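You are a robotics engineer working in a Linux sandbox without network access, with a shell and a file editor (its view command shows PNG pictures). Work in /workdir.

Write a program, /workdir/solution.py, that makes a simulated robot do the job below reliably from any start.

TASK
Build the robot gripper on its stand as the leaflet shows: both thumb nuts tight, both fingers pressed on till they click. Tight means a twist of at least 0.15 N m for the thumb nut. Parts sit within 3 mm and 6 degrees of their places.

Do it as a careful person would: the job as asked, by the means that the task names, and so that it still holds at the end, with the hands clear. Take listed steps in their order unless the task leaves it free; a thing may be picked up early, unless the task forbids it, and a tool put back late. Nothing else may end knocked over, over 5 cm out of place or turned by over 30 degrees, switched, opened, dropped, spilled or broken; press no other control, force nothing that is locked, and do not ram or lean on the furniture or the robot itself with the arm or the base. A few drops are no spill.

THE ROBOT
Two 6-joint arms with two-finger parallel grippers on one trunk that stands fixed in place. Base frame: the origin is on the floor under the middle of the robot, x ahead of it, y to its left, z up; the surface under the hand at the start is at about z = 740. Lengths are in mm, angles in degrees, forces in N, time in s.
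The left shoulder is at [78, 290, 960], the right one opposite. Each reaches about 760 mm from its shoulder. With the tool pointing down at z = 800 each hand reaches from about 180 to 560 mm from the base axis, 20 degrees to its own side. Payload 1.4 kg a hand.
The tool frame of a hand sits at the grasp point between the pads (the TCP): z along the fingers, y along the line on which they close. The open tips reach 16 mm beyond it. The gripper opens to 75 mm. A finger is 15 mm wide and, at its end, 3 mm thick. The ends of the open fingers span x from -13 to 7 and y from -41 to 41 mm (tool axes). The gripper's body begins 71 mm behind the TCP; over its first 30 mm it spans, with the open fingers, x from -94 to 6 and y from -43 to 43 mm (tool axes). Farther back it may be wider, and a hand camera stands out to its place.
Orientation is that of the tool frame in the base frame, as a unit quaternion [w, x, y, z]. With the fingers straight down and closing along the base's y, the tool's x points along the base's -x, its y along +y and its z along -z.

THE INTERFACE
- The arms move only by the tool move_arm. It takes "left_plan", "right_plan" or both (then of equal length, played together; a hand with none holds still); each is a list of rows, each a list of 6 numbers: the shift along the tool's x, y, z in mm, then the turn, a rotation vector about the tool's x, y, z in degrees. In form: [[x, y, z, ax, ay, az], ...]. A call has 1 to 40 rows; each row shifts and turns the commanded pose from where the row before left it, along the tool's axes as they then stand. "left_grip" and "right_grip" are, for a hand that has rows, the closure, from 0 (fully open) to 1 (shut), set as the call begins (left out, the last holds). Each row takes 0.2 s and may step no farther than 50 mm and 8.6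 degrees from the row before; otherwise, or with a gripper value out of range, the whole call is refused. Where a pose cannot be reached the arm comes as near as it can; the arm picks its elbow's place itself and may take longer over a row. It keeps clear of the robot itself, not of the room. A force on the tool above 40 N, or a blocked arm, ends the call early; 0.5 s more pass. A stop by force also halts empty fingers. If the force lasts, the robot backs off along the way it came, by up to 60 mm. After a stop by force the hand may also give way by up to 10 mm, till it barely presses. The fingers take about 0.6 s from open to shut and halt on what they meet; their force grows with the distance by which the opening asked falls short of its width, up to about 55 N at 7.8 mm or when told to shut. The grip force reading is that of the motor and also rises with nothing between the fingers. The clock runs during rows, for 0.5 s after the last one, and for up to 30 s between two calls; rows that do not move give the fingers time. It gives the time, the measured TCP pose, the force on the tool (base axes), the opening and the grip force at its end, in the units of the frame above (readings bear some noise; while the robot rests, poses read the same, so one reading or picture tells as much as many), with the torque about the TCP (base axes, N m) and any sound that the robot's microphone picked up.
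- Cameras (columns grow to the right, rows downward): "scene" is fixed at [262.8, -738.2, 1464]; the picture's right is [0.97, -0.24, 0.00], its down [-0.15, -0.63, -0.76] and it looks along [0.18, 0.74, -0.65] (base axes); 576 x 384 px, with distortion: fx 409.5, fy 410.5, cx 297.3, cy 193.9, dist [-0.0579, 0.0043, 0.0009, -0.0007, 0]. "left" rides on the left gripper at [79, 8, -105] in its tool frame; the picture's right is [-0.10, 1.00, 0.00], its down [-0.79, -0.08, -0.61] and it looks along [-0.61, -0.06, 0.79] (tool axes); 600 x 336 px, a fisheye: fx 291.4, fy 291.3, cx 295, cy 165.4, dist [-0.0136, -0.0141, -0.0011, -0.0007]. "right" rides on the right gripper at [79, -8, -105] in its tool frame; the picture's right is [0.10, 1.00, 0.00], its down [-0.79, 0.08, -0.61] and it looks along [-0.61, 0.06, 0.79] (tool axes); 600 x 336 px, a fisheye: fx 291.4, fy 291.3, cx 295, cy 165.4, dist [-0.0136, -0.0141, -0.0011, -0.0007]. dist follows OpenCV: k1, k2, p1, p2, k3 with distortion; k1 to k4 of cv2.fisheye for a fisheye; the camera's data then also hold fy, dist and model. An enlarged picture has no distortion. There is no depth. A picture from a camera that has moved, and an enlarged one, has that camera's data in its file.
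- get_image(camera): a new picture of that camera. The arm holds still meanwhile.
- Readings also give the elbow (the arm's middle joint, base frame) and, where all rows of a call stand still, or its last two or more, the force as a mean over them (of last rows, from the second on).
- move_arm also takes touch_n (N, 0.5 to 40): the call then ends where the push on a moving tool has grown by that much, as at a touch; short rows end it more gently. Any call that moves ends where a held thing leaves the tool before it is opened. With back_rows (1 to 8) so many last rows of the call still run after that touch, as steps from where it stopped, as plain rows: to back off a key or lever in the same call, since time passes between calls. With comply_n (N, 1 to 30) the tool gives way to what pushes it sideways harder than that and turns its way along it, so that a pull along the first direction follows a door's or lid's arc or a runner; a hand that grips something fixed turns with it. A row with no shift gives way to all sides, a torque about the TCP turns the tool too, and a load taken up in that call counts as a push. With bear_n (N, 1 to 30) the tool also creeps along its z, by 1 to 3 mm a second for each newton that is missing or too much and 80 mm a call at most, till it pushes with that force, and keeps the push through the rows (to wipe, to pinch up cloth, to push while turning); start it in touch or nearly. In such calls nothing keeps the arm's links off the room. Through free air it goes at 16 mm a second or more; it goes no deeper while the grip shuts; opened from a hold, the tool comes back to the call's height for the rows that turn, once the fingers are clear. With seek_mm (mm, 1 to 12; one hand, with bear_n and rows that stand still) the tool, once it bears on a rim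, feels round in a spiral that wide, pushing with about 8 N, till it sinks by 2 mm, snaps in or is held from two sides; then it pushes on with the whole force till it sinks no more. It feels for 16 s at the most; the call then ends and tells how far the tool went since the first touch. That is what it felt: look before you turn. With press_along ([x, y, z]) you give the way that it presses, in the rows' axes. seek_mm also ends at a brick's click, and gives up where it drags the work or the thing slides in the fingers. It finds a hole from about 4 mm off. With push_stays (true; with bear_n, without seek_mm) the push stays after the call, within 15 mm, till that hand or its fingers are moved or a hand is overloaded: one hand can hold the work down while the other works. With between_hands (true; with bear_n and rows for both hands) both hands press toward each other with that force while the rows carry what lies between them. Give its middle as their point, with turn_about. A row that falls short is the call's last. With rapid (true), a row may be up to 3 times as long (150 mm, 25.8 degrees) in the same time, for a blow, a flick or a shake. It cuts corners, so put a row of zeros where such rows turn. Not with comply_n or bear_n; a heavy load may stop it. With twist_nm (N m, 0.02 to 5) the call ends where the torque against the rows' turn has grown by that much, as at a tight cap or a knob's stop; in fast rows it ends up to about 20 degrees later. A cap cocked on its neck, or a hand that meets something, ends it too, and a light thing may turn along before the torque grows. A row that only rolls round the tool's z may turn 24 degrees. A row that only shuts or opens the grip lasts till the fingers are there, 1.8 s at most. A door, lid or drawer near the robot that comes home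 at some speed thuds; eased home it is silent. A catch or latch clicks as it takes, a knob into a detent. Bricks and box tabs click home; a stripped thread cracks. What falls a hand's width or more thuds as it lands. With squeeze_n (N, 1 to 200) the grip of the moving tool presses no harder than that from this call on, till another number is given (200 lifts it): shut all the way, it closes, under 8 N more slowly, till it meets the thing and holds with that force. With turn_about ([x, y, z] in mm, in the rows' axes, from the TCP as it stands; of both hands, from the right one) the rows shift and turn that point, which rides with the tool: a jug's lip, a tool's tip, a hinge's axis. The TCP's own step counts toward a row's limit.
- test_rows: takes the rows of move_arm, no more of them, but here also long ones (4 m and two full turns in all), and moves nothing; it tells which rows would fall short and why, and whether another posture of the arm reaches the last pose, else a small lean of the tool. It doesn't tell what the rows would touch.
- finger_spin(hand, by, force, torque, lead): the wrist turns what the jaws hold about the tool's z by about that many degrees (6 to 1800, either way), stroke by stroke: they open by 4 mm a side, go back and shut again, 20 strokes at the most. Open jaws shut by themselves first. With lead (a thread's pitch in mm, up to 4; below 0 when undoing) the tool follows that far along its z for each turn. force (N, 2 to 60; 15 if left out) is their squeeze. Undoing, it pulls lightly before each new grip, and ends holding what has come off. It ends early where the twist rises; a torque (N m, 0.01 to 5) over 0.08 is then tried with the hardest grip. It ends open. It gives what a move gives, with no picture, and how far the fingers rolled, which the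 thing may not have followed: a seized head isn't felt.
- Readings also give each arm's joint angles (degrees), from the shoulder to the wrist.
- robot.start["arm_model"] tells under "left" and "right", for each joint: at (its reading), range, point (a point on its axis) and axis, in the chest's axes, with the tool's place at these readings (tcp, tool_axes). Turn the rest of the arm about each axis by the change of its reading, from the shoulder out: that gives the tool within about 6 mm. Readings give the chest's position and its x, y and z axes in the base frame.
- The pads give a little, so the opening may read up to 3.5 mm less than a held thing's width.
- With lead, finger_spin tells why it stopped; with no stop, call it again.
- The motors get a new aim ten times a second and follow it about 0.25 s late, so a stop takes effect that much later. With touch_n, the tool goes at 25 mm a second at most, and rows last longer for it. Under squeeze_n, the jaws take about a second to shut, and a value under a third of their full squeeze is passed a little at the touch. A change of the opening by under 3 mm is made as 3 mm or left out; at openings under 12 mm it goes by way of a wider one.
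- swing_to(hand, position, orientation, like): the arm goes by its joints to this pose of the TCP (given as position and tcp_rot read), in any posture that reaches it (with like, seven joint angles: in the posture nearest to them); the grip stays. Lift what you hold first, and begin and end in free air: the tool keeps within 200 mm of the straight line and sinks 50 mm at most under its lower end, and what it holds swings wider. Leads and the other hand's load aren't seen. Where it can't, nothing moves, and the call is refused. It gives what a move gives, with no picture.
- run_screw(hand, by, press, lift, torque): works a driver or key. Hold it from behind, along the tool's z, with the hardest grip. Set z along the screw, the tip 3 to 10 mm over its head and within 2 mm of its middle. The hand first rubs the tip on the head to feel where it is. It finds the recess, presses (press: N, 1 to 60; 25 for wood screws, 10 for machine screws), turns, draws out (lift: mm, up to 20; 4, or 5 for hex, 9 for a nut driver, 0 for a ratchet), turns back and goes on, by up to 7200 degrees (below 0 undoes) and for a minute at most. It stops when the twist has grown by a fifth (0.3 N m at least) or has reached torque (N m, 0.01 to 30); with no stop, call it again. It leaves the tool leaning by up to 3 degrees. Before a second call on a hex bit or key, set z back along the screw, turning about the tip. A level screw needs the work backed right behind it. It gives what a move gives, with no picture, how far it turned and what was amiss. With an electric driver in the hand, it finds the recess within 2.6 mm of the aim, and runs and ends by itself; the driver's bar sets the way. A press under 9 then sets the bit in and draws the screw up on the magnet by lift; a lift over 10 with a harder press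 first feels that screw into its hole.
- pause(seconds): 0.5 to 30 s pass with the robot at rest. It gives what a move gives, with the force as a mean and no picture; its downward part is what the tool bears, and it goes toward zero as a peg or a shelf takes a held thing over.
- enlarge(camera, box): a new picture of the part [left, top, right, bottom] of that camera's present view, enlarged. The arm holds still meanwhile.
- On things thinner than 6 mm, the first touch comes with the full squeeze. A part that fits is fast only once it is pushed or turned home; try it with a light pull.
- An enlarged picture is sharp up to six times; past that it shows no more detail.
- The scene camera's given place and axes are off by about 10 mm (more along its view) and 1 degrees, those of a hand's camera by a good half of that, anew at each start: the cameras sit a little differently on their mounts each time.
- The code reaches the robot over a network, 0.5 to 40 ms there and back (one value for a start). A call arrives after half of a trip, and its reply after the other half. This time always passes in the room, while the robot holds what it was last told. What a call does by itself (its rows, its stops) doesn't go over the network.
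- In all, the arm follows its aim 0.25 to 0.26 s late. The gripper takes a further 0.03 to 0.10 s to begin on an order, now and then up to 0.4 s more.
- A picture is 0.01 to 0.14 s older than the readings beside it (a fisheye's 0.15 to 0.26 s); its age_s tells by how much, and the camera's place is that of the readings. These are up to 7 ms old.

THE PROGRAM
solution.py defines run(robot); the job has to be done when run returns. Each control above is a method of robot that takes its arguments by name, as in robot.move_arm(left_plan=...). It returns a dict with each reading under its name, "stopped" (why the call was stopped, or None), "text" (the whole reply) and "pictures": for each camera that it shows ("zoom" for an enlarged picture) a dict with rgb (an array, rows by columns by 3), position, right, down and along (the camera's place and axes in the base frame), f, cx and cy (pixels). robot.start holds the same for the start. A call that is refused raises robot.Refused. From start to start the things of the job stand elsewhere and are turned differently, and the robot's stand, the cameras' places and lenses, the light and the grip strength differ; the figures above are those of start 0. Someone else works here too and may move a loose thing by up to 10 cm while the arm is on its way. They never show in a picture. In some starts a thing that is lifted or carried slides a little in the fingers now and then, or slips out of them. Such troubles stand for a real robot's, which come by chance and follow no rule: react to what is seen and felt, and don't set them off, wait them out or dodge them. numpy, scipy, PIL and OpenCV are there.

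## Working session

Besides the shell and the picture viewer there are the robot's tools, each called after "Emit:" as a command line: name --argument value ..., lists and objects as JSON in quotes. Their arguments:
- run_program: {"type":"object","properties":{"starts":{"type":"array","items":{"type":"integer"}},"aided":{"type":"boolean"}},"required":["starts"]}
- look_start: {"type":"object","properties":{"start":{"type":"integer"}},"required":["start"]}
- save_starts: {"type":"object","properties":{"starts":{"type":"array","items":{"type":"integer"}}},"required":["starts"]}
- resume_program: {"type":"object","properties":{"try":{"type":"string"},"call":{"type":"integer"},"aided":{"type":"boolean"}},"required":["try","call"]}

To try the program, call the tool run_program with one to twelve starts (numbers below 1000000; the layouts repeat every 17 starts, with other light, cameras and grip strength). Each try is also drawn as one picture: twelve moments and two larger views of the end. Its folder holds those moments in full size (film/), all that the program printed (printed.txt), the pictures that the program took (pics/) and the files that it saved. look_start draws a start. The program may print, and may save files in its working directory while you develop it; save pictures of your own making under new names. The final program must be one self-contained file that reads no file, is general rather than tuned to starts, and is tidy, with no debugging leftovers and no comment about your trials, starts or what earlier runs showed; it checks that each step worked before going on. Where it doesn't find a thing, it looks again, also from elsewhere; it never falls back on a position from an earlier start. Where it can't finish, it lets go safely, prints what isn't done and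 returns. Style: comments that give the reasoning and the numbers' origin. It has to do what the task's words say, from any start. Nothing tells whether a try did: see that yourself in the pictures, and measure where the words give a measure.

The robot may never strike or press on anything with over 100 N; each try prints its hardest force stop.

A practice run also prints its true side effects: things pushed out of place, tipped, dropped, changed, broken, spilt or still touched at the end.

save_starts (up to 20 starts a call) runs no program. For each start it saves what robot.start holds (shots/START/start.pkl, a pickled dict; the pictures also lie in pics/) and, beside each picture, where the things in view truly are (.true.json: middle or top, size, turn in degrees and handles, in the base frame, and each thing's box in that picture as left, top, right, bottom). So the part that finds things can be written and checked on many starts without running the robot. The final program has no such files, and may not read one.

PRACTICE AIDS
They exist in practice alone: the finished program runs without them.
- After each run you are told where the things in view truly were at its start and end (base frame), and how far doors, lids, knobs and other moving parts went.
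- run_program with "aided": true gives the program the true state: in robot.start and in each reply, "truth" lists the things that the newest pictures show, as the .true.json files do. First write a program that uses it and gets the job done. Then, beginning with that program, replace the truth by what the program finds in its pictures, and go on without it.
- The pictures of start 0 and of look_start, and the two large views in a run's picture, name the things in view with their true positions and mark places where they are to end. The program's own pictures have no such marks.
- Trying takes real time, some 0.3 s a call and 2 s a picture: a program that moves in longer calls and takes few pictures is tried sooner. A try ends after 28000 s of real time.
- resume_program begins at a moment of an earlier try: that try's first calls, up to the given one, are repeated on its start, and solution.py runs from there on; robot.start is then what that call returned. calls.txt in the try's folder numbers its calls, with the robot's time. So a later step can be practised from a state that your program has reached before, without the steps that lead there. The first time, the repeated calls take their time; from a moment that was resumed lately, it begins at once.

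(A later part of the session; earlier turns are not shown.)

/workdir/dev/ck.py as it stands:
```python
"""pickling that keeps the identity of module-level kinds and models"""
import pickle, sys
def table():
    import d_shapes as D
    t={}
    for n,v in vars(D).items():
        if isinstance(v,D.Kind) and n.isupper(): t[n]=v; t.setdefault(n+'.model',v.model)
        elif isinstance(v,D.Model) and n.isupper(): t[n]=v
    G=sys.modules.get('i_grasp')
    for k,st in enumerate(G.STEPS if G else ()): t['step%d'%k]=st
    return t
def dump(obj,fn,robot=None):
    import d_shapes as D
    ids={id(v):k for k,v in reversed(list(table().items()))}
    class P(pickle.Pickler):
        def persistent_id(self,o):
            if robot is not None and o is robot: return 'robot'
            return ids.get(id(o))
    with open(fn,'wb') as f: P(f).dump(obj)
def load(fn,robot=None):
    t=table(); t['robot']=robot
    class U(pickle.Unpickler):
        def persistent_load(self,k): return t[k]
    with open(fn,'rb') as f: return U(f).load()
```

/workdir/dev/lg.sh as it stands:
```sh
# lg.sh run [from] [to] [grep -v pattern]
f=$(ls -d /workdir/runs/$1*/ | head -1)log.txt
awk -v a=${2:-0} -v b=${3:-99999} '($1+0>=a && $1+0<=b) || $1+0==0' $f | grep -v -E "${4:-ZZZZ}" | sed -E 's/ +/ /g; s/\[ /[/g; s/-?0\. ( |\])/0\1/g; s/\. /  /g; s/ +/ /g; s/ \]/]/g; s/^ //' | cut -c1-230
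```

```bash
cd /workdir; sh dev/lg.sh 041 802 848 'TEXT .stopped|blob|review|guesses' | cut -c1-220 | head -80; python dev/kv.py 041 816-834 cols=4 size=380
```

```text
802 1202.9 in hand 0.64 [-1.08 -0.06 0.65 -0.18 -1.1 -0.2] 21.40
803 1202.9 observe [fing:173/0.78 fing:57/0.91 stand:156/0.75 pini:48/0.81 thum:77/0.55 cove:209/0.77] [-1.2 -0.1 2.2 -0.2 1.3 -0.1 -0 0.2 0 -1.2 0.7 0.2]
803 1202.9 gate [-4.04 3.29 8.41 -0.5 -1.53 0.12]
805 1205.3 gate [0.6 -0.81 0.18 0.03 -0.05 -0.03]
807 1205.3 observe [fing:176/0.73 fing:55/0.86 stand:183/0.76 pini:50/0.56 thum:90/0.62 cove:193/0.79 fing:139/0.60 fing:335/0.87 cove:54/0.69] [1 -0.4 -1.5 0.2 0.3 0.2 0.5 -1.7 -0 -2.4 -1.9 -0.2]
807 1205.3 gate [-2.67 -2.42 3.52 2.28 -2.1 0.14]
808 1207.1 nudge [0.28 0.6 0 -0.71 0 3.24] [0.26 0.49 0 -1.32 -0.02 3.92]
808 1207.1 gate [2.38 0.52 1.31 2.37 -0.35 -2.57]
809 1208.3 nudge [0.2 0 0 0.61 0.59 -0.41] [0.17 0.01 -0.01 0.4 0.37 -0.39]
809 1208.3 gate [0.54 0.5 0.06 1.92 -0.35 -2.2]
810 1209.4 nudge [0 -0.09 0 0.28 0.22 0] [0.02 -0 -0.01 0.51 0.01 -0.05]
810 1209.4 gate [-1.08 0.07 0.06 1.74 0.08 -2.15]
811 1210.5 nudge [0 0 0 -0.24 0.25 0] [-0.03 -0.04 0.05 -0.71 0.24 0]
811 1210.5 gate [1.42 0.12 0.06 1.76 -0.65 -2.23]
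812 1211.7 nudge [0 0 0 0.41 -0.08 -0.02] [-0.11 0 -0.01 0.21 -0.08 0.02]
812 1211.7 gate [1.22 -0.64 0.06 1.76 -0.41 -2.34]
813 1212.8 nudge [0.13 0 0 0.2 0 0] [0.11 0.01 -0.04 0.32 0.03 -0.03]
813 1212.8 gate [-0.15 -0.27 0.06 1.63 -0.17 -2.21]
813 1212.8 gate [-0.15 -0.27 0.06 1.63 -0.17 -2.21]
815 1212.8 observe [fing:179/0.72 fing:71/0.79 stand:175/0.66 pini:62/0.70 thum:95/0.57 cove:212/0.77 deck:42/0.09 fing:165/0.55 fing:340/0.87 cove:47/0.63] [0.3 -0.1 -0.4 0.3 -0 0.1 -0.1 0 0.1 0 -0.1 -0.2]
815 1212.8 gate [0.62 -1.23 0.06 1.7 0.14 -1.91]
816 1214.4 nudge [0.18 0 0 -0.07 0 -0.06] [0.31 -0.03 0.01 -0.01 0.07 0.04]
816 1214.4 gate [-0.79 0.6 0.06 1.64 0.12 -1.65]
817 1216.2 dip to 13 [1.8 1.25 22.2 1.44 -0.1 -0.25] [-7 -3.6 1.3]
819 1216.2 observe [fing:199/0.69 fing:81/0.75 stand:158/0.69 moto:26/0.47 pini:62/0.76 thum:101/0.58 cove:208/0.80 fing:186/0.62 fing:270/0.85 cove:68/0.66] [0 -0 -0 0.2 0 0.1 0.1 -0.1 -0.1 -0.5 0.6 0.1]
819 1216.2 down [1.03 1.76 22.5 0.74 -0.36 -0.24]
820 1217.9 gate [-0.88 0.97 0.07 -0.05 -1.23 -0.03]
822 1217.9 observe [fing:194/0.68 fing:75/0.86 stand:196/0.78 moto:34/0.59 pini:60/0.71 thum:94/0.51 cove:224/0.82 fing:172/0.59 fing:339/0.87 cove:43/0.65] [-0.1 0 0.2 0 0.1 0.1 0 0.1 0.2 0.5 -0.8 -0.1]
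822 1217.9 gate [-0.27 0.07 0.06 0.84 -0.67 0]
823 1220.1 dip to 13 [1.27 0.88 21.57 0.61 -0.41 0.11] [-0.6 -2.9 5.6]
825 1220.1 observe [fing:197/0.69 fing:65/0.90 stand:216/0.76 pini:63/0.71 thum:101/0.55 cove:234/0.80 fing:188/0.61 fing:267/0.85 cove:66/0.66] [0 -0.1 -0 0.2 -0.1 0 -0 -0.2 -0.1 -0.7 0.8 0.1]
825 1220.1 down [0.94 1.35 22.43 -0.27 -0.92 0.1]
826 1221.9 gate [-1.95 1.28 0.08 -0.59 -0.89 -0.07]
828 1221.9 observe [fing:188/0.68 fing:68/0.98 stand:214/0.73 moto:29/0.68 pini:58/0.73 thum:93/0.58 cove:215/0.81 fing:162/0.61 fing:333/0.88 cove:43/0.63] [0.1 0 -0.1 -0.2 -0 -0.1 -0 0.1 -0 0.5 0 0.1]
828 1221.9 gate [-1.07 1.29 0.07 -0.61 -0.71 -0.26]
829 1223.5 nudge [-0.19 0 0 0.08 0 0.64] [-0.13 0.07 -0.04 0.14 0.15 0.4]
829 1223.5 gate [-0.28 0.11 0.07 -0.83 -0.33 -0.73]
829 1223.5 gate [-0.28 0.11 0.07 -0.83 -0.33 -0.73]
831 1223.5 observe [fing:193/0.67 fing:60/0.90 stand:175/0.76 pini:59/0.72 thum:96/0.50 cove:203/0.81 fing:159/0.58 fing:336/0.87 cove:40/0.65] [0.1 -0 -0.2 0 0.2 -0.2 -0 -0 0 -0 0.1 0]
831 1223.5 gate [-0.75 0.85 0.07 -0.58 -0.41 -0.56]
832 1225.6 dip to 13 [0.74 2.78 22.85 1.7 0.34 0.13] [-0.7 -1.8 4.3]
834 1225.6 observe [fing:195/0.66 fing:78/0.65 stand:173/0.64 pini:62/0.78 thum:97/0.49 cove:219/0.79 deck:43/0.08 fing:186/0.62 fing:264/0.87 cove:60/0.64] [-0.1 0 0.2 0.2 -0.1 0.2 0 0.2 0.2 -0.2 -0.9 -0.1]
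834 1225.6 down [1.19 0.38 22.22 2.39 0.35 0.13]
835 1227.4 gate [-0.47 -1.59 0.41 2.66 0.56 -0.03]
837 1227.4 observe [fing:187/0.70 fing:71/0.68 stand:138/0.75 pini:59/0.71 thum:92/0.49 cove:201/0.81 fing:140/0.55 fing:336/0.88 cove:44/0.66] [-0 -0 0.1 -0.2 -0.1 0.1 -0 0 -0 0.4 0.1 0]
837 1227.4 gate [0.05 -0.93 0.26 2.43 0.85 -0.11]
838 1229.0 nudge [0.29 0 0 -0.28 0.61 -0.35] [0.34 0.01 -0.04 -0.18 0.84 -0.31]
838 1229.0 gate [0.08 -0.07 0.07 1.73 0.18 0.31]
839 1230.1 nudge [0 0 0 0 0.07 -0.16] [0.1 -0 -0 -0.01 -0.01 0]
839 1230.1 gate [-0.35 0.56 0.07 1.74 0.17 0.4]
840 1231.2 nudge [0 -0.1 0 0 0.36 0] [-0.2 -0.29 0.03 0.02 0.21 -0.02]
840 1231.2 gate [0.76 -1.13 0.07 1.63 -0.15 0.18]
841 1232.4 nudge [0.18 0 0 0 0 0.28] [0.1 0.01 -0.02 -0.02 0.01 0.42]
841 1232.4 gate [0.69 -0.46 0.07 1.6 0.1 -0.04]
842 1233.5 nudge [0.09 0 0 0.09 0 0] [0.01 0 -0 -0.01 0 -0.03]
842 1233.5 gate [0.65 -0.36 0.07 1.61 0.07 0]
842 1233.5 gate [0.65 -0.36 0.07 1.61 0.07 0]
844 1233.5 observe [fing:191/0.67 fing:74/0.76 stand:154/0.73 pini:59/0.73 thum:93/0.55 cove:183/0.80 fing:146/0.58 fing:341/0.87 cove:42/0.58] [-0 0 -0 -0 0.1 0.1 0.1 -0.2 -0.2 -0.2 0.7 0]
844 1233.5 gate [-0.04 1.23 0.38 0.93 0.01 -0.03]
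845 1235.1 nudge [0 -0.17 0 0.24 0.55 0] [-0.05 -0.25 0 0.02 0.36 -0.01]
845 1235.1 gate [0.71 0.29 1.22 0.67 -0.33 -0.13]
846 1236.8 dip to 13 [2.75 0.96 22.36 0.77 -0.47 0.08] [5.8 -0.7 2.3]
848 1236.8 observe [fing:198/0.69 fing:65/0.78 stand:181/0.75 moto:37/0.58 pini:64/0.73 thum:101/0.42 cove:225/0.77 fing:181/0.62 fing:276/0.86 cove:61/0.65] [-0.1 -0 0.1 0.1 -0.1 -0.1 -0.1 0.1 0.2 0 -0.8 0]
848 1236.8 down [2.6 -0.01 21.93 1.52 -0.46 0.19]
File "/workdir/dev/devrun.py", line 33, in run
c.bring(step.kind,step)
~~~~~~~^^^^^^^^^^^^^^^^
File "/workdir/src/l_main.py", line 94, in bring
if self.leg(thing, step):
~~~~~~~~^^^^^^^^^^^^^
File "/workdir/src/l_main.py", line 60, in leg
h, site = self.plan(thing, step, self.shunned)
~~~~~~~~~^^^^^^^^^^^^^^^^^^^^^^^^^^^
File "/workdir/src/i_grasp.py", line 189, in plan
raise Stuck("no grip brings the %s to its place" % thing.kind.name)
i_grasp.Stuck: no grip brings the finger pad to its place

12
```

View /workdir/tmp/m.png

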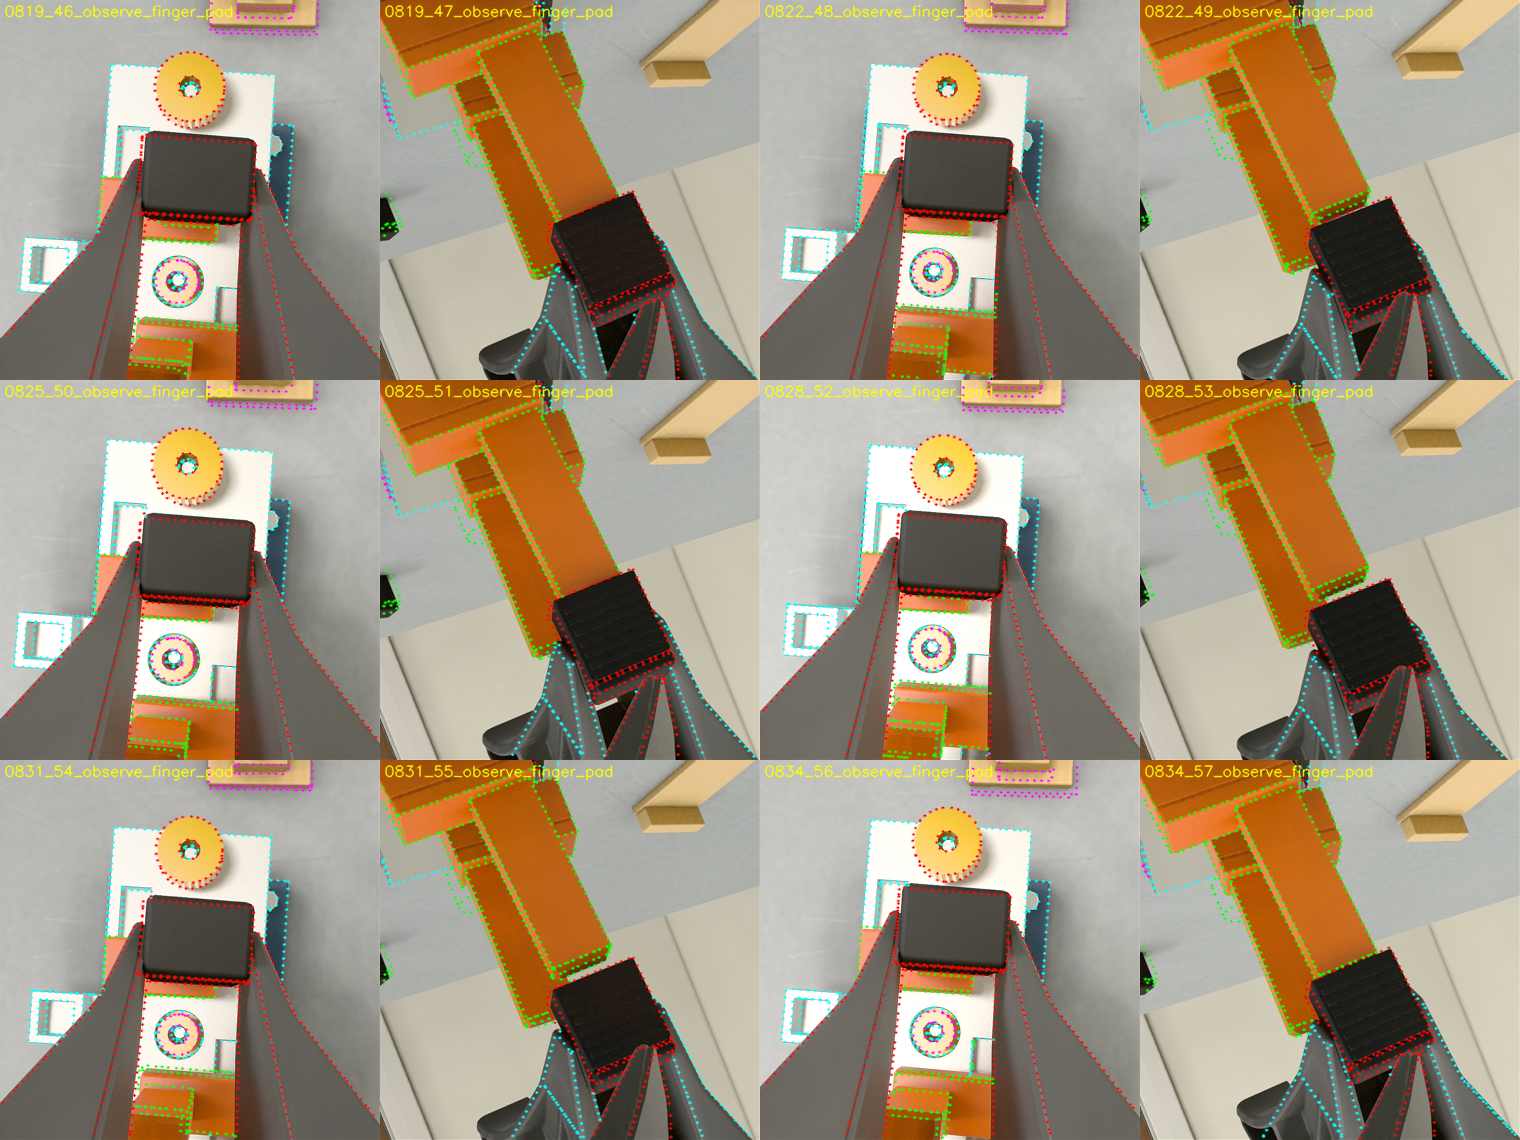

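```bash
cd /workdir; wc -l src/*.py dev/*.py; cat solution.py; cat dev/cfg.json; git -C src log --oneline | head; ls runs | tail -5
```

```text
   274 src/a_geom.py
   226 src/b_fit.py
   107 src/c_chain.py
   179 src/d_shapes.py
    18 src/devlog.py
   281 src/e_arm.py
   234 src/f_space.py
   182 src/g_look.py
   289 src/h_find.py
   296 src/i_grasp.py
   454 src/j_work.py
    91 src/k_screw.py
   173 src/l_main.py
    11 dev/absoff.py
    66 dev/calan.py
    42 dev/calan2.py
    20 dev/calan3.py
    27 dev/calan4.py
    27 dev/calan5.py
    40 dev/calan6.py
    18 dev/calan7.py
    18 dev/camfit.py
    15 dev/chk.py
    24 dev/ck.py
     3 dev/cu.py
    14 dev/da.py
    28 dev/dettest.py
    39 dev/devrun.py
     5 dev/ed.py
    47 dev/exp1.py
    18 dev/far.py
    22 dev/kv.py
    88 dev/lib0.py
    32 dev/lib1.py
    15 dev/mont.py
    23 dev/padfit.py
    21 dev/plantest.py
    83 dev/pm.py
    22 dev/rackfit.py
    18 dev/sv.py
    30 dev/tints.py
    51 dev/viz.py
    19 dev/wrap.py
    14 dev/wt.py
  3704 total
import sys; sys.path[:0]=['/workdir/src','/workdir/dev']
from exp1 import run
{"resume":"/workdir/runs/037_start25/ck_11.pkl","until":17}
037_start25
038_start25
039_start25
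040_start25
041_start25bash: git: command not found
```

```bash
cd /workdir; cat src/j_work.py
```

```text
from i_grasp import *


# ----------------------------------------------------------------------------------------------
# Taking parts up and setting them down.
# ----------------------------------------------------------------------------------------------

SQUEEZE = 35  # N: holds the heaviest part at any lean, and is far from crushing any


class Handler(Planner):
    def __init__(self, robot):
        super().__init__(robot)
        self.shunned = []  # grips that have failed in this step: (arm, tool's pose in the part, whether at the seat)
        self.last_seen = None  # where a part went missing

    def locate(self, arm, thing, W, reach, spread):
        """A close picture of a part that lies near W: its pose by that picture, and how likely that is."""
        model = thing.model
        picture = arm.picture(apply(W, model.middle), model.radius + reach + 6)
        hiders, back = self.hiders(picture, [thing]), inv(picture.pose)
        middle = apply(back @ W, model.middle)
        change, _ = best_shift(picture, [(model, back @ W)], reach * picture.f / middle[2], hiders, coarse=4)
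        slid = on_plane(picture, picture.pixels(apply(change, middle)), apply(W, model.middle)[2])
        W, result = settle(picture, model, shift(*slid - apply(W, model.middle)) @ W, hiders, spread, (14, 7, 3))
        KEEP('locate ' + thing.kind.name, picture, [(model, back @ W)] + hiders)  # dev
        return W, result.share * likeness(picture, model, back @ W, hiders)[0]

    def fetch(self, thing, h, site):
        """Take a part up. It is looked at on the way down and again between the jaws, as it may have been moved."""
        arm, true_hold, width = site.arm, site.holds.tools[h], site.holds.widths[h]
        part, tool, opening = site.choice(h)
        hold, closing = inv(thing.pose) @ tool, (inv(thing.pose) @ part @ true_hold)[:3, 1]
        self.travel(arm, arm.chain.joints(tool @ shift(0, 0, -STANDOFF)), opening, rest=0)
        arm.find_aim()
        W, likely = self.locate(arm, thing, thing.pose, 10, [4, 4, 2, 0.7, 0.7, 5])
        LOG(' hover', likely, delta_of(inv(thing.pose) @ W))  # dev
        if likely < 0.22:
            self.lose(thing, "the %s is not where it was")
        # The picture gives the part against the hand, so the arm is corrected rather than the table's height.
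        arm.chain = arm.chain.moved(shift(0, 0, thing.middle()[2] - apply(W, thing.model.middle)[2]))
        thing.pose = self.level(thing, W)
        arm.glide(thing.pose @ hold, 16, rest=2)
        for attempt in range(3):
            if arm.lost_aim:
                raise Halt("the %s hand met something" % arm.side)
            W, likely = self.locate(arm, thing, thing.pose, 5, [2, 2, 1, 0.5, 0.5, 3])
            if likely < 0.17:
                self.lose(thing, "the %s is not where it was")
            thing.pose = self.level(thing, W)
            now, goal = arm.tool(), thing.pose @ hold
            miss = delta_of(inv(now) @ goal)
            LOG(' at grip', likely, miss)  # dev
            if attempt == 2 or (np.abs(miss) < [2, 1.3, 2, 4, 6, 4]).all():
                break
            arm.nudge(now[:3, 3], (miss.reshape(2, 3) @ now[:3, :3].T).ravel(), np.repeat([0.7, 2.0], 3))
        arm.wait(6, opening=0, squeeze_n=SQUEEZE)
        LOG(' shut', arm.width, width, arm.reply[arm.side + '_grasp_force'])  # dev
        if abs(arm.width - width + 1.2) > 3.5:
            arm.wait(2, opening)
            raise Halt("the %s hand missed the %s" % (arm.side, thing.kind.name))
        # The jaws have centred the part, and squared it with their faces unless friction has kept it askew.
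        askew = inv(arm.tool()) @ thing.pose
        square = about(PINCH, np.r_[0, 0, 0, np.degrees(np.cross(askew[:3, :3] @ closing, Y))]) @ askew
        square, askew = (shift(0, -apply(G @ hold, PINCH)[1], 0) @ G for G in (square, askew))
        arm.held, arm.span = (thing, square), width
        self.lift(arm, 28)
        arm.forget_fix()
        self.weigh_up(arm, [askew] if site.skewed[site.checked[h][0]] else [])

    def lift(self, arm, height):
        """Raise a hand straight up, as far toward a height as it can go."""
        for up in np.linspace(height, 0, 5)[:-1]:
            if arm.margin(arm.chain.joints(shift(0, 0, up) @ arm.tool())) > 1:
                return arm.glide(shift(0, 0, up) @ arm.tool(), 9, rest=2)

    def level(self, thing, W):
        """A measured pose, with the height and the lean that the part is known to have. A round part
        that stands upright keeps its heading, too."""
        round_one = not thing.kind.period and abs(thing.pose[2, 2]) > 0.9
        level = pose(rot_z(0 if round_one else heading(W @ inv(thing.pose)))) @ thing.pose
        return shift(*(apply(W, thing.model.middle) - apply(level, thing.model.middle)) * [1, 1, 0]) @ level

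    def nearest_turn(self, kind, A, B):
        """Of the turns that leave a part as it is, the one that brings B nearest to A."""
        M = A[:2, :3] @ B[:2, :3].T
        angle = np.degrees(np.arctan2(M[1, 0] - M[0, 1], M[0, 0] + M[1, 1]))
        return pose(rot_z(angle - wrap(angle, kind.period) if kind.period else angle))

    def weigh_up(self, arm, others=()):
        """Measure how a part sits in the jaws. It can have slid along them and swung about their axis."""
        self.check_hold(arm)
        thing, G = arm.held
        model = thing.model
        picture = arm.picture(apply(arm.tool() @ G, model.middle), model.radius + 14)
        hiders, eye = self.hiders(picture, [thing]), inv(arm.mount())
        best = 0.0, G
        swung = [about(PINCH, [0, 0, 0, 0, swing, 0]) @ G for swing in range(-48, 49, 8)]
        for guesses, reach in (([G, *others], 3), (swung, 12)):
            slid = []
            for guess in guesses:
                T = eye @ guess
                change, score = best_shift(picture, [(model, T)], reach * picture.f / 140, hiders, coarse=4)
                moved = inv(eye)[:3, :3] @ (apply(change @ T, model.middle) - apply(T, model.middle))
                slid.append((score, shift(*moved * [1, 0, 1]) @ guess))
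            for _, guess in sorted(slid, key=lambda s: -s[0])[:3]:
                result = fit([(picture, model, hiders)], lambda v: [eye @ about(PINCH, v) @ guess], [reach / 3, 0.8, reach / 3, 2, 4, 2])
                found = about(PINCH, result.values) @ guess
                score = result.share * likeness(picture, model, eye @ found, hiders)[0] * (1 if reach == 3 else 0.85)
                best = max(best, (score, found), key=lambda b: b[0])
            if best[0] > 0.4:
                break
        LOG(' in hand', best[0], delta_of(shift(*-PINCH) @ best[1] @ inv(G) @ shift(*PINCH)), arm.width)  # dev
        KEEP('hand ' + thing.kind.name, picture, [(model, eye @ best[1])] + hiders)  # dev
        if best[0] > 0.2:
            arm.held = thing, best[1]

    def check_hold(self, arm):
        """Jaws that have shut further than the part's width allows have lost it."""
        if arm.width < arm.span - min(5, 0.85 * arm.span):
            thing, G = arm.held
            thing.pose, arm.held = arm.tool() @ G, None
            self.lose(thing, "the %s slipped from the jaws")

    def lose(self, thing, why):
        """Take a part off the map; it has to be looked for before the work goes on."""
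        self.things = [t for t in self.things if t is not thing]
        self.last_seen = thing.middle()
        raise Halt(why % thing.kind.name)

    def retreat(self, arm):
        """Draw an open hand away, upward or backward, whichever leaves more air."""
        start, ways = arm.tool(), []
        for share in (0.0, 0.5, 1.0):
            way = unit(share * -start[:3, 2] + (1 - share) * Z)
            for length in (60, 40, 20):
                line = [shift(*way * s) @ start for s in np.linspace(0, length, 6)[1:]]
                if arm.margin(arm.chain.joints(line[-1])) > 1:
                    gaps = [self.hand_gap(T, arm.width) for T in line]
                    ways.append((min(min(gaps), 5) + 0.05 * gaps[-1], line[-1]))
                    break
        if ways:
            arm.glide(max(ways, key=lambda w: w[0])[1], 14, rest=1)

    def set_down(self, arm, part, opening):
        """Put the part in hand on the table and let go."""
        thing = arm.held[0]
        self.travel(arm, arm.chain.joints(shift(0, 0, 28) @ part @ inv(arm.held[1])), rest=0)
        self.weigh_up(arm)
        tool = part @ inv(arm.held[1])
        tool = shift(0, 0, max(0.0, self.table + 1 - apply(tool, hand_corners(opening))[:, 2].min())) @ tool
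        # 2 mm more than the arm's model asks for makes sure that it touches; the arm gives way.
        arm.glide(shift(0, 0, -2) @ tool, 9, free=False)
        self.check_hold(arm)
        arm.relax()
        arm.wait(2, opening)
        arm.held, thing.pose = None, part
        self.retreat(arm)


# ----------------------------------------------------------------------------------------------
# Fitting parts. The hand's own camera and the other hand's watch the part and its seat from two
# sides, which takes the arm's errors out and gives the depth that one camera lacks.
# ----------------------------------------------------------------------------------------------

GATE = 3.0  # a part is lined up this high over its rim
LOOSE = RACK, FINGER, PAD, MAST, CAMERA  # these have play in their seats, and give way to a light touch


class Fitter(Handler):
    pictures = ()  # the newest ones of the assembly

    def assembly(self, skip=()):
        return [t for t in self.things if (t.built or t is self.stand) and t not in skip]

    def sees(self, arm, point):
        """Whether a point lies in the part of a camera's view that its jaws leave free."""
        x, y, z = apply(inv(arm.camera()), point)
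        return abs(x) < 0.5 * z and -0.45 * z < y < 0.03 * z and z < 480

    def post_watcher(self, arm, tools, thing, part):
        """Put the other hand where its camera sees a part at its rim, across the working camera's view."""
        watcher = self.other(arm)
        foot = thing.model.skin()[thing.model.skin()[:, 2] < 10]
        marks = apply(part, foot[self.random.choice(len(foot), 40)])
        focus, busy = marks.mean(0), [arm.chain.joints(T) for T in tools]
        q, eyes = self.viewpoints(watcher, focus, (200, 460), (12, 50), aside=(-20, 20), above=(4, 22), count=8000)
        if self.sees(watcher, focus):
            q, eyes = np.vstack([q, watcher.joints()]), np.vstack([eyes, watcher.camera()[:3, 3]])
        across = unit(focus - eyes) @ unit(focus - (tools[0] @ arm.mount())[:3, 3])
        costs = 5 * across ** 2 + norm(focus - eyes) / 150 + 0.3 * self.effort(watcher, q)
        hand = hand_model(round(arm.width))
        balls, radii = arm_balls(arm, busy[0])[np.r_[2:9, -2, -1], None], BALL_RADII[np.r_[2:9, -2, -1], None]

        def hidden(eye):
            rays = marks - eye
            share = np.clip(((balls - eye) * rays).sum(-1) / (rays * rays).sum(-1), 0, 1)
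            lost = (norm(eye + share[..., None] * rays - balls) < radii).any(0)
            lost |= hand.hit(apply(inv(tools[0]), eye), rays @ tools[0][:3, :3])[0] < 0.99
            return (lost | self.hidden(eye, marks)).mean()

        apart = np.min([self.arms_gap(watcher, q, b) for b in busy], 0) > 40
        apart &= (watcher.chain.tool(q)[:, 2, :3] @ hand_corners(OPEN).T).min(1) + watcher.chain.tool(q)[:, 2, 3] > self.table + 45
        picks = np.flatnonzero(apart)[np.argsort(costs[apart])[:200]]
        costs = np.array([costs[k] + 6 * hidden(eyes[k]) for k in picks])
        found = self.go_first(watcher, q[picks], costs)
        LOG(' watcher', found, len(q), len(picks), norm(focus - watcher.camera()[:3, 3]), hidden(watcher.camera()[:3, 3]), unit(focus - watcher.camera()[:3, 3]) @ unit(focus - (tools[0] @ arm.mount())[:3, 3]))  # dev
        return [watcher] if found else []

    def under(self, step):
        """The parts that rock and slide together under a step's part, from the lowest up."""
        return self.under(step.on) + [self.placed[step.on]] if step.on and step.on.kind in LOOSE else []

    def observe(self, arms, thing, step, slip=1.0, margin=12):
        """Fit the assembly and a part to a picture from each of the arms. This corrects the arms for the
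        time being, the part's pose (in the jaws, if it is held), and that of the loose parts under it.
        slip scales how far the part may have moved."""
        rim, group = apply(step.seat(self), [0, 0, step.rim]), self.under(step)
        reach = np.vstack([apply(self.where(thing), thing.model.corners), rim - 15, rim + 15]
                          + [t.middle() for t in group[1:]])
        centre = (reach.min(0) + reach.max(0)) / 2
        self.pictures = [arm.picture(centre, norm(reach - centre).max() + margin) for arm in arms]
        for picture in self.pictures:
            if not picture.arm.fixed:
                back = inv(picture.pose)
                solids = [(t.model, back @ t.pose) for t in self.assembly([thing])]
                change, _ = best_shift(picture, solids, 7 * picture.f / norm(apply(back, centre)),
                                       self.hiders(picture, self.assembly([thing])), coarse=4)
                picture.arm.chain = picture.arm.chain.moved(shift(*centre - apply(picture.pose @ change @ back, centre)))
                picture.pose = picture.arm.camera()
        score, weakest = self.refit(thing, group, centre, slip, {})
        if weakest < 0.4:
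            self.refit(thing, group, centre, slip, {**self.seek([thing], 12, [0]), **self.seek(group, 5, [0, -4, 4])}, 1.1 * score)

    def where(self, thing):
        holder = self.holder(thing)
        return holder.tool() @ holder.held[1] if holder else thing.pose

    def seek(self, things, reach, leans):
        """New poses for things that have moved together by more than a fit can follow: up to reach mm,
        after a lean about the first one's x axis."""
        views, found = [(picture, self.hiders(picture, things)) for picture in self.pictures], []
        for angle in leans if things else ():
            rock = self.where(things[0]) @ pose(rot_x(angle)) @ inv(self.where(things[0]))
            moved, score = best_place(views, [(t.model, rock @ self.where(t)) for t in things], reach)
            found.append((score, {t: shift(*moved) @ rock @ self.where(t) for t in things}))
        return max(found, key=lambda f: f[0], default=(0, {}))[1]

    def refit(self, thing, group, centre, slip, guesses, to_beat=-1.0):
        """The fit for observe(), from the known poses or from guesses. It is adopted if its count of matched
        edge points beats a number. Gives that count, and the worst share of a part that is well in view."""
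        arms, holder = [picture.arm for picture in self.pictures], self.holder(thing)
        start = {t: guesses.get(t, self.where(t)) for t in [thing] + group}
        steady = [t for t in self.assembly([thing]) if t.kind not in LOOSE]
        owners = list(product(range(len(arms)), [thing] + group[-1:] + steady))
        terms = [(self.pictures[k], t.model, self.hiders(self.pictures[k], [t])) for k, t in owners]
        spread = [([0.7] * 3 + [0.1] * 3) if arm.fixed else ([2.5] * 3 + [0.4] * 3) for arm in arms]
        spread += [slip * np.array([1.5, 0.5, 1.5, 1, 2, 1] if holder else [1, 1, 1, 2, 2, 2])]
        spread += [[1.2, 0.6, 0.3, 2, 1, 1.5]] if group else []
        tool, n = holder and holder.tool(), len(arms)

        def changes(v):
            fixes = [about(centre, six) for six in v.reshape(-1, 6)[:n]]
            if holder:
                moved = {thing: fixes[arms.index(holder)] @ tool @ about(PINCH, v[6 * n:]) @ inv(tool) @ start[thing]}
            else:
                moved = {thing: about(apply(start[thing], thing.model.middle), v[6 * n:]) @ start[thing]}
            moved.update({t: start[group[0]] @ delta(v[-6:]) @ inv(start[group[0]]) @ start[t] for t in group})
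            return fixes, moved

        def places(v):
            fixes, moved = changes(v)
            backs = [inv(fix @ picture.pose) for fix, picture in zip(fixes, self.pictures)]
            return [backs[k] @ moved.get(t, t.pose) for k, t in owners]

        result = fit(terms, places, np.concatenate(spread), (16, 8, 3), 6.0)
        own = [(count, share) for (_, t), count, share in zip(owners, result.counts, result.shares) if t in start]
        score = sum(count * share for count, share in own)
        LOG('  observe' if to_beat < 0 else '  resought %.0f/%.0f' % (score, to_beat), ['%s:%d/%.2f' % (t.kind.name[:4] if t.kind else 'stand', c, s) for (_, t), c, s in zip(owners, result.counts, result.shares) if c > 25], result.values[6 * n:].round(1))  # dev
        if score > to_beat:
            fixes, moved = changes(result.values)
            for k, picture in enumerate(self.pictures): KEEP('observe ' + thing.kind.name, picture, [(t.model, T) for (j, t), T in zip(owners, places(result.values)) if j == k] + self.hiders(picture, [t for _, t in owners]))  # dev
            for picture, arm, fix in zip(self.pictures, arms, fixes):
                arm.chain, arm.fixed = arm.chain.moved(fix), True
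                picture.pose = arm.camera()
            for t, W in moved.items():
                t.pose = W
            if holder:
                holder.held = thing, inv(holder.tool()) @ thing.pose
        return score, min([share for count, share in own if count > 40], default=1.0)

    def best_guess(self, thing, guesses):
        """Of some poses of a part, the one that the newest pictures bear out best after a fit, and how well."""
        terms = [(picture, thing.model, self.hiders(picture, [thing])) for picture in self.pictures]
        found = []
        for W in guesses:
            seen = lambda v: [inv(picture.pose) @ about(apply(W, thing.model.middle), v) @ W for picture in self.pictures]
            result = fit(terms, seen, [1.2, 1.2, 1.2, 2.5, 2.5, 2.5], (10, 5, 3))
            tinted = [likeness(picture, thing.model, T, hiders)[0] for (picture, _, hiders), T in zip(terms, seen(result.values))]
            score = np.dot(result.counts, np.multiply(result.shares, tinted)) / (sum(result.counts) + 10)
            found.append((self.pictures[0].pose @ seen(result.values)[0], score))
        LOG('  guesses', [f[1] for f in found])  # dev
        return max(enumerate(found), key=lambda f: f[1][1] * (1.15 if f[0] == 0 else 1))[1]

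    def offset(self, thing, step):
        """The seat, turned as the part is, and the part's miss: shift of its foot and turn, in base axes."""
        W, seat = self.where(thing), step.seat(self)
        seat = seat @ self.nearest_turn(thing.kind, inv(seat) @ W, np.eye(4))
        return seat, np.r_[W[:3, 3] - seat[:3, 3], turn_of(W[:3, :3] @ seat[:3, :3].T)]

    def line_up(self, arm, cameras, step):
        """Bring the part in hand to the gate. From there it is dipped in by the shoulder alone, as other
        joints would first have to cross their dead bands; the gate lies where that arc begins."""
        thing = arm.held[0]
        length = max(np.abs(thing.model.corners[:, :2]).max(), 1)
        tolerance = np.array([0.4 * step.play] * 2 + [1.2] + [min(1.0, 35 / length)] * 2
                             + [np.degrees(0.4 * step.play / length) if thing.kind.period else 2])
        seen, nudges = False, 0
        for attempt in range(16):
            seat, miss = self.offset(thing, step)
            point = seat[:3, 3] + miss[:3]
            arc = arm.chain.jacobian(arm.joints(), point)[:3, 1]
            up = unit(seat[:3, 2])
            miss[:3] -= step.rim * up + arc / arc[2] * np.clip(miss[2] - step.rim, GATE - 0.7, GATE + 2.5)
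            LOG('  gate', miss)  # dev
            if norm(miss[:3]) > 6 or norm(miss[3:]) > 5:
                arm.glide(about(point, -miss + [0, 0, 1.5, 0, 0, 0]) @ arm.tool(), 12, rest=1)
                arm.relax()
                seen = False
            elif not seen:
                self.observe(cameras, thing, step)
                seen = True
            elif (np.abs(miss) < (1.2 + 0.08 * attempt) * tolerance).all() or not arm.nudge(point, -miss, tolerance):
                if nudges < 1:
                    break
                seen, nudges = False, -2
            else:
                nudges += 1
            self.check_hold(arm)

    def dip(self, arm, step, height):
        """Lower the part in hand from the gate to a height over its seat. Gives the height that it reached."""
        thing = arm.held[0]
        seat, miss = self.offset(thing, step)
        q, path = arm.joints(), []
        if miss[2] > step.rim:
            fall = arm.chain.jacobian(q, seat[:3, 3] + miss[:3])[2, 1]
            path = list(q + np.outer([0.4, 0.7, 1], [0, (step.rim - 2 - miss[2]) / fall, 0, 0, 0, 0]))
        goal = seat @ shift(0, 0, height) @ inv(arm.held[1])
        start = arm.chain.tool(path[-1]) if path else arm.tool()
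        arm.follow(np.vstack(path + [arm.straight(goal, start)]), free=False)
        self.check_hold(arm)
        LOG('  dip to', height, self.offset(thing, step)[1], arm.force)  # dev
        return self.offset(thing, step)[1][2]

    def press(self, arm, cameras, step):
        """Push the part in hand home: a finger till it snaps, any other part till it is down."""
        thing, seat = arm.held[0], step.seat(self)
        point = apply(seat, step.socket)
        for force in (14, 20, 26, 32) if step.click else (6, 12, 20):
            if arm.snapped if step.click else self.offset(thing, step)[1][2] < 1.0:
                break
            arm.wait(1, squeeze_n=200)
            arm.push(point, -force * Z)
            arm.relax(2)
            self.check_hold(arm)
            self.observe(cameras, thing, step)
            LOG('  pressed', force, arm.snapped, self.offset(thing, step)[1])  # dev
            if arm.lost_aim:
                arm.find_aim()

    def slide_back(self, arm, cameras, step):
        """A rack slides easily in its channel. Move it back to its place by the finger that is now fast on it."""
        rack, thing = self.placed[step.on], arm.held[0]
        for _ in range(4):
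            along = self.stand.pose[:3, 0]
            miss = (rack.pose[:3, 3] - step.on.seat(self)[:3, 3]) @ along
            LOG('  rack off by', miss)  # dev
            if abs(miss) < 1.0:
                break
            before = arm.tool()
            arm.glide(shift(*-miss * along) @ before, 3, free=False)
            arm.relax()
            rack.pose = shift(*along * (along @ (arm.tool() - before)[:3, 3])) @ rack.pose
            self.observe(cameras, thing, step)

    def insert(self, arm, cameras, step):
        """Line the part in hand up and lower it, till it has passed its rim."""
        thing = arm.held[0]
        for _ in range(6):
            self.line_up(arm, cameras, step)
            drop = step.drop(inv(arm.held[1]), arm.span)
            if thing.kind in (PAD, CAMERA) and not any(seated for _, _, seated in self.shunned):
                drop = 4.0  # a push would rock the tall part under it, so it is first left to slide home by itself
            trial = max(drop - 2, step.rim - 10)
            height = self.dip(arm, step, trial)
            if height < trial + 3.5 and trial > drop - 2:
                self.dip(arm, step, drop - 2)
            self.observe(cameras, thing, step)
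            height = self.offset(thing, step)[1][2]
            LOG(' down', self.offset(thing, step)[1])  # dev
            if height < max(drop + 1.5, step.rim - 4):
                return drop
            if arm.lost_aim:
                arm.find_aim()
            self.lift(arm, step.rim + GATE + 2 - height)
        self.lift(arm, 15)
        raise Halt("the %s won't go in" % thing.kind.name)

    def fit_part(self, arm, step, part, opening):
        """Put the part in hand into its seat, let go, and see whether it sits."""
        thing = arm.held[0]
        over = lambda height: shift(0, 0, height) @ part @ inv(arm.held[1])
        watch = lambda: self.post_watcher(arm, [over(step.rim + GATE), over(step.clear + 6)], thing, shift(0, 0, step.rim + GATE) @ part)
        watcher = watch()
        self.travel(arm, arm.chain.joints(over(step.clear + 6)), rest=0)
        cameras = [arm] + (watcher if watcher and self.sees(watcher[0], part[:3, 3]) else watch())
        arm.find_aim()
        self.weigh_up(arm)
        self.observe([arm], thing, step, 1.5)
        arm.snapped = False
        if self.insert(arm, cameras, step) == 0:
            self.press(arm, cameras, step)
        if step.click:
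            if not arm.snapped and not self.holds_fast(arm, cameras, step):
                raise Halt("the finger hasn't clicked")
            self.slide_back(arm, cameras, step)
        arm.relax()
        arm.wait(2, opening)
        seat, miss = self.offset(thing, step)
        arm.held, thing.pose = None, shift(*miss[:2], 0) @ seat
        self.retreat(arm)
        self.check_seat(cameras, thing, step, miss[2])

    def holds_fast(self, arm, cameras, step):
        """Try a light pull on the part in hand."""
        arm.push(apply(step.seat(self), step.socket), 4 * Z)
        arm.relax(2)
        self.observe(cameras, arm.held[0], step)
        return self.offset(arm.held[0], step)[1][2] < 0.8

    def check_seat(self, cameras, thing, step, height, least=0.12):
        """See whether a part that was let go at a height has got to its seat. If not, it counts as loose again."""
        self.observe(cameras, thing, step, 1.5)
        thing.pose, score = self.best_guess(thing, [shift(0, 0, up) @ thing.pose for up in np.arange(0, max(height, 0) + 1.5, 3)])
        seat, miss = self.offset(thing, step)
        LOG('SEATED', thing.kind.name, miss, score)  # dev
        if score < least:
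            self.lose(thing, "the %s is not to be seen in its seat")
        # The task allows 3 mm and 6 degrees; two cameras measure to about 0.5 mm and 1 degree.
        if norm(miss[:3]) > (2.3 if len(cameras) > 1 else 3.5) or norm(miss[3:]) > 5.5:
            raise Halt("the %s doesn't sit right" % thing.kind.name)
        thing.built, self.placed[step] = True, thing
        thing.pose = shift(*miss[:2], 0) @ seat @ pose(rot_z(miss[5]))
```

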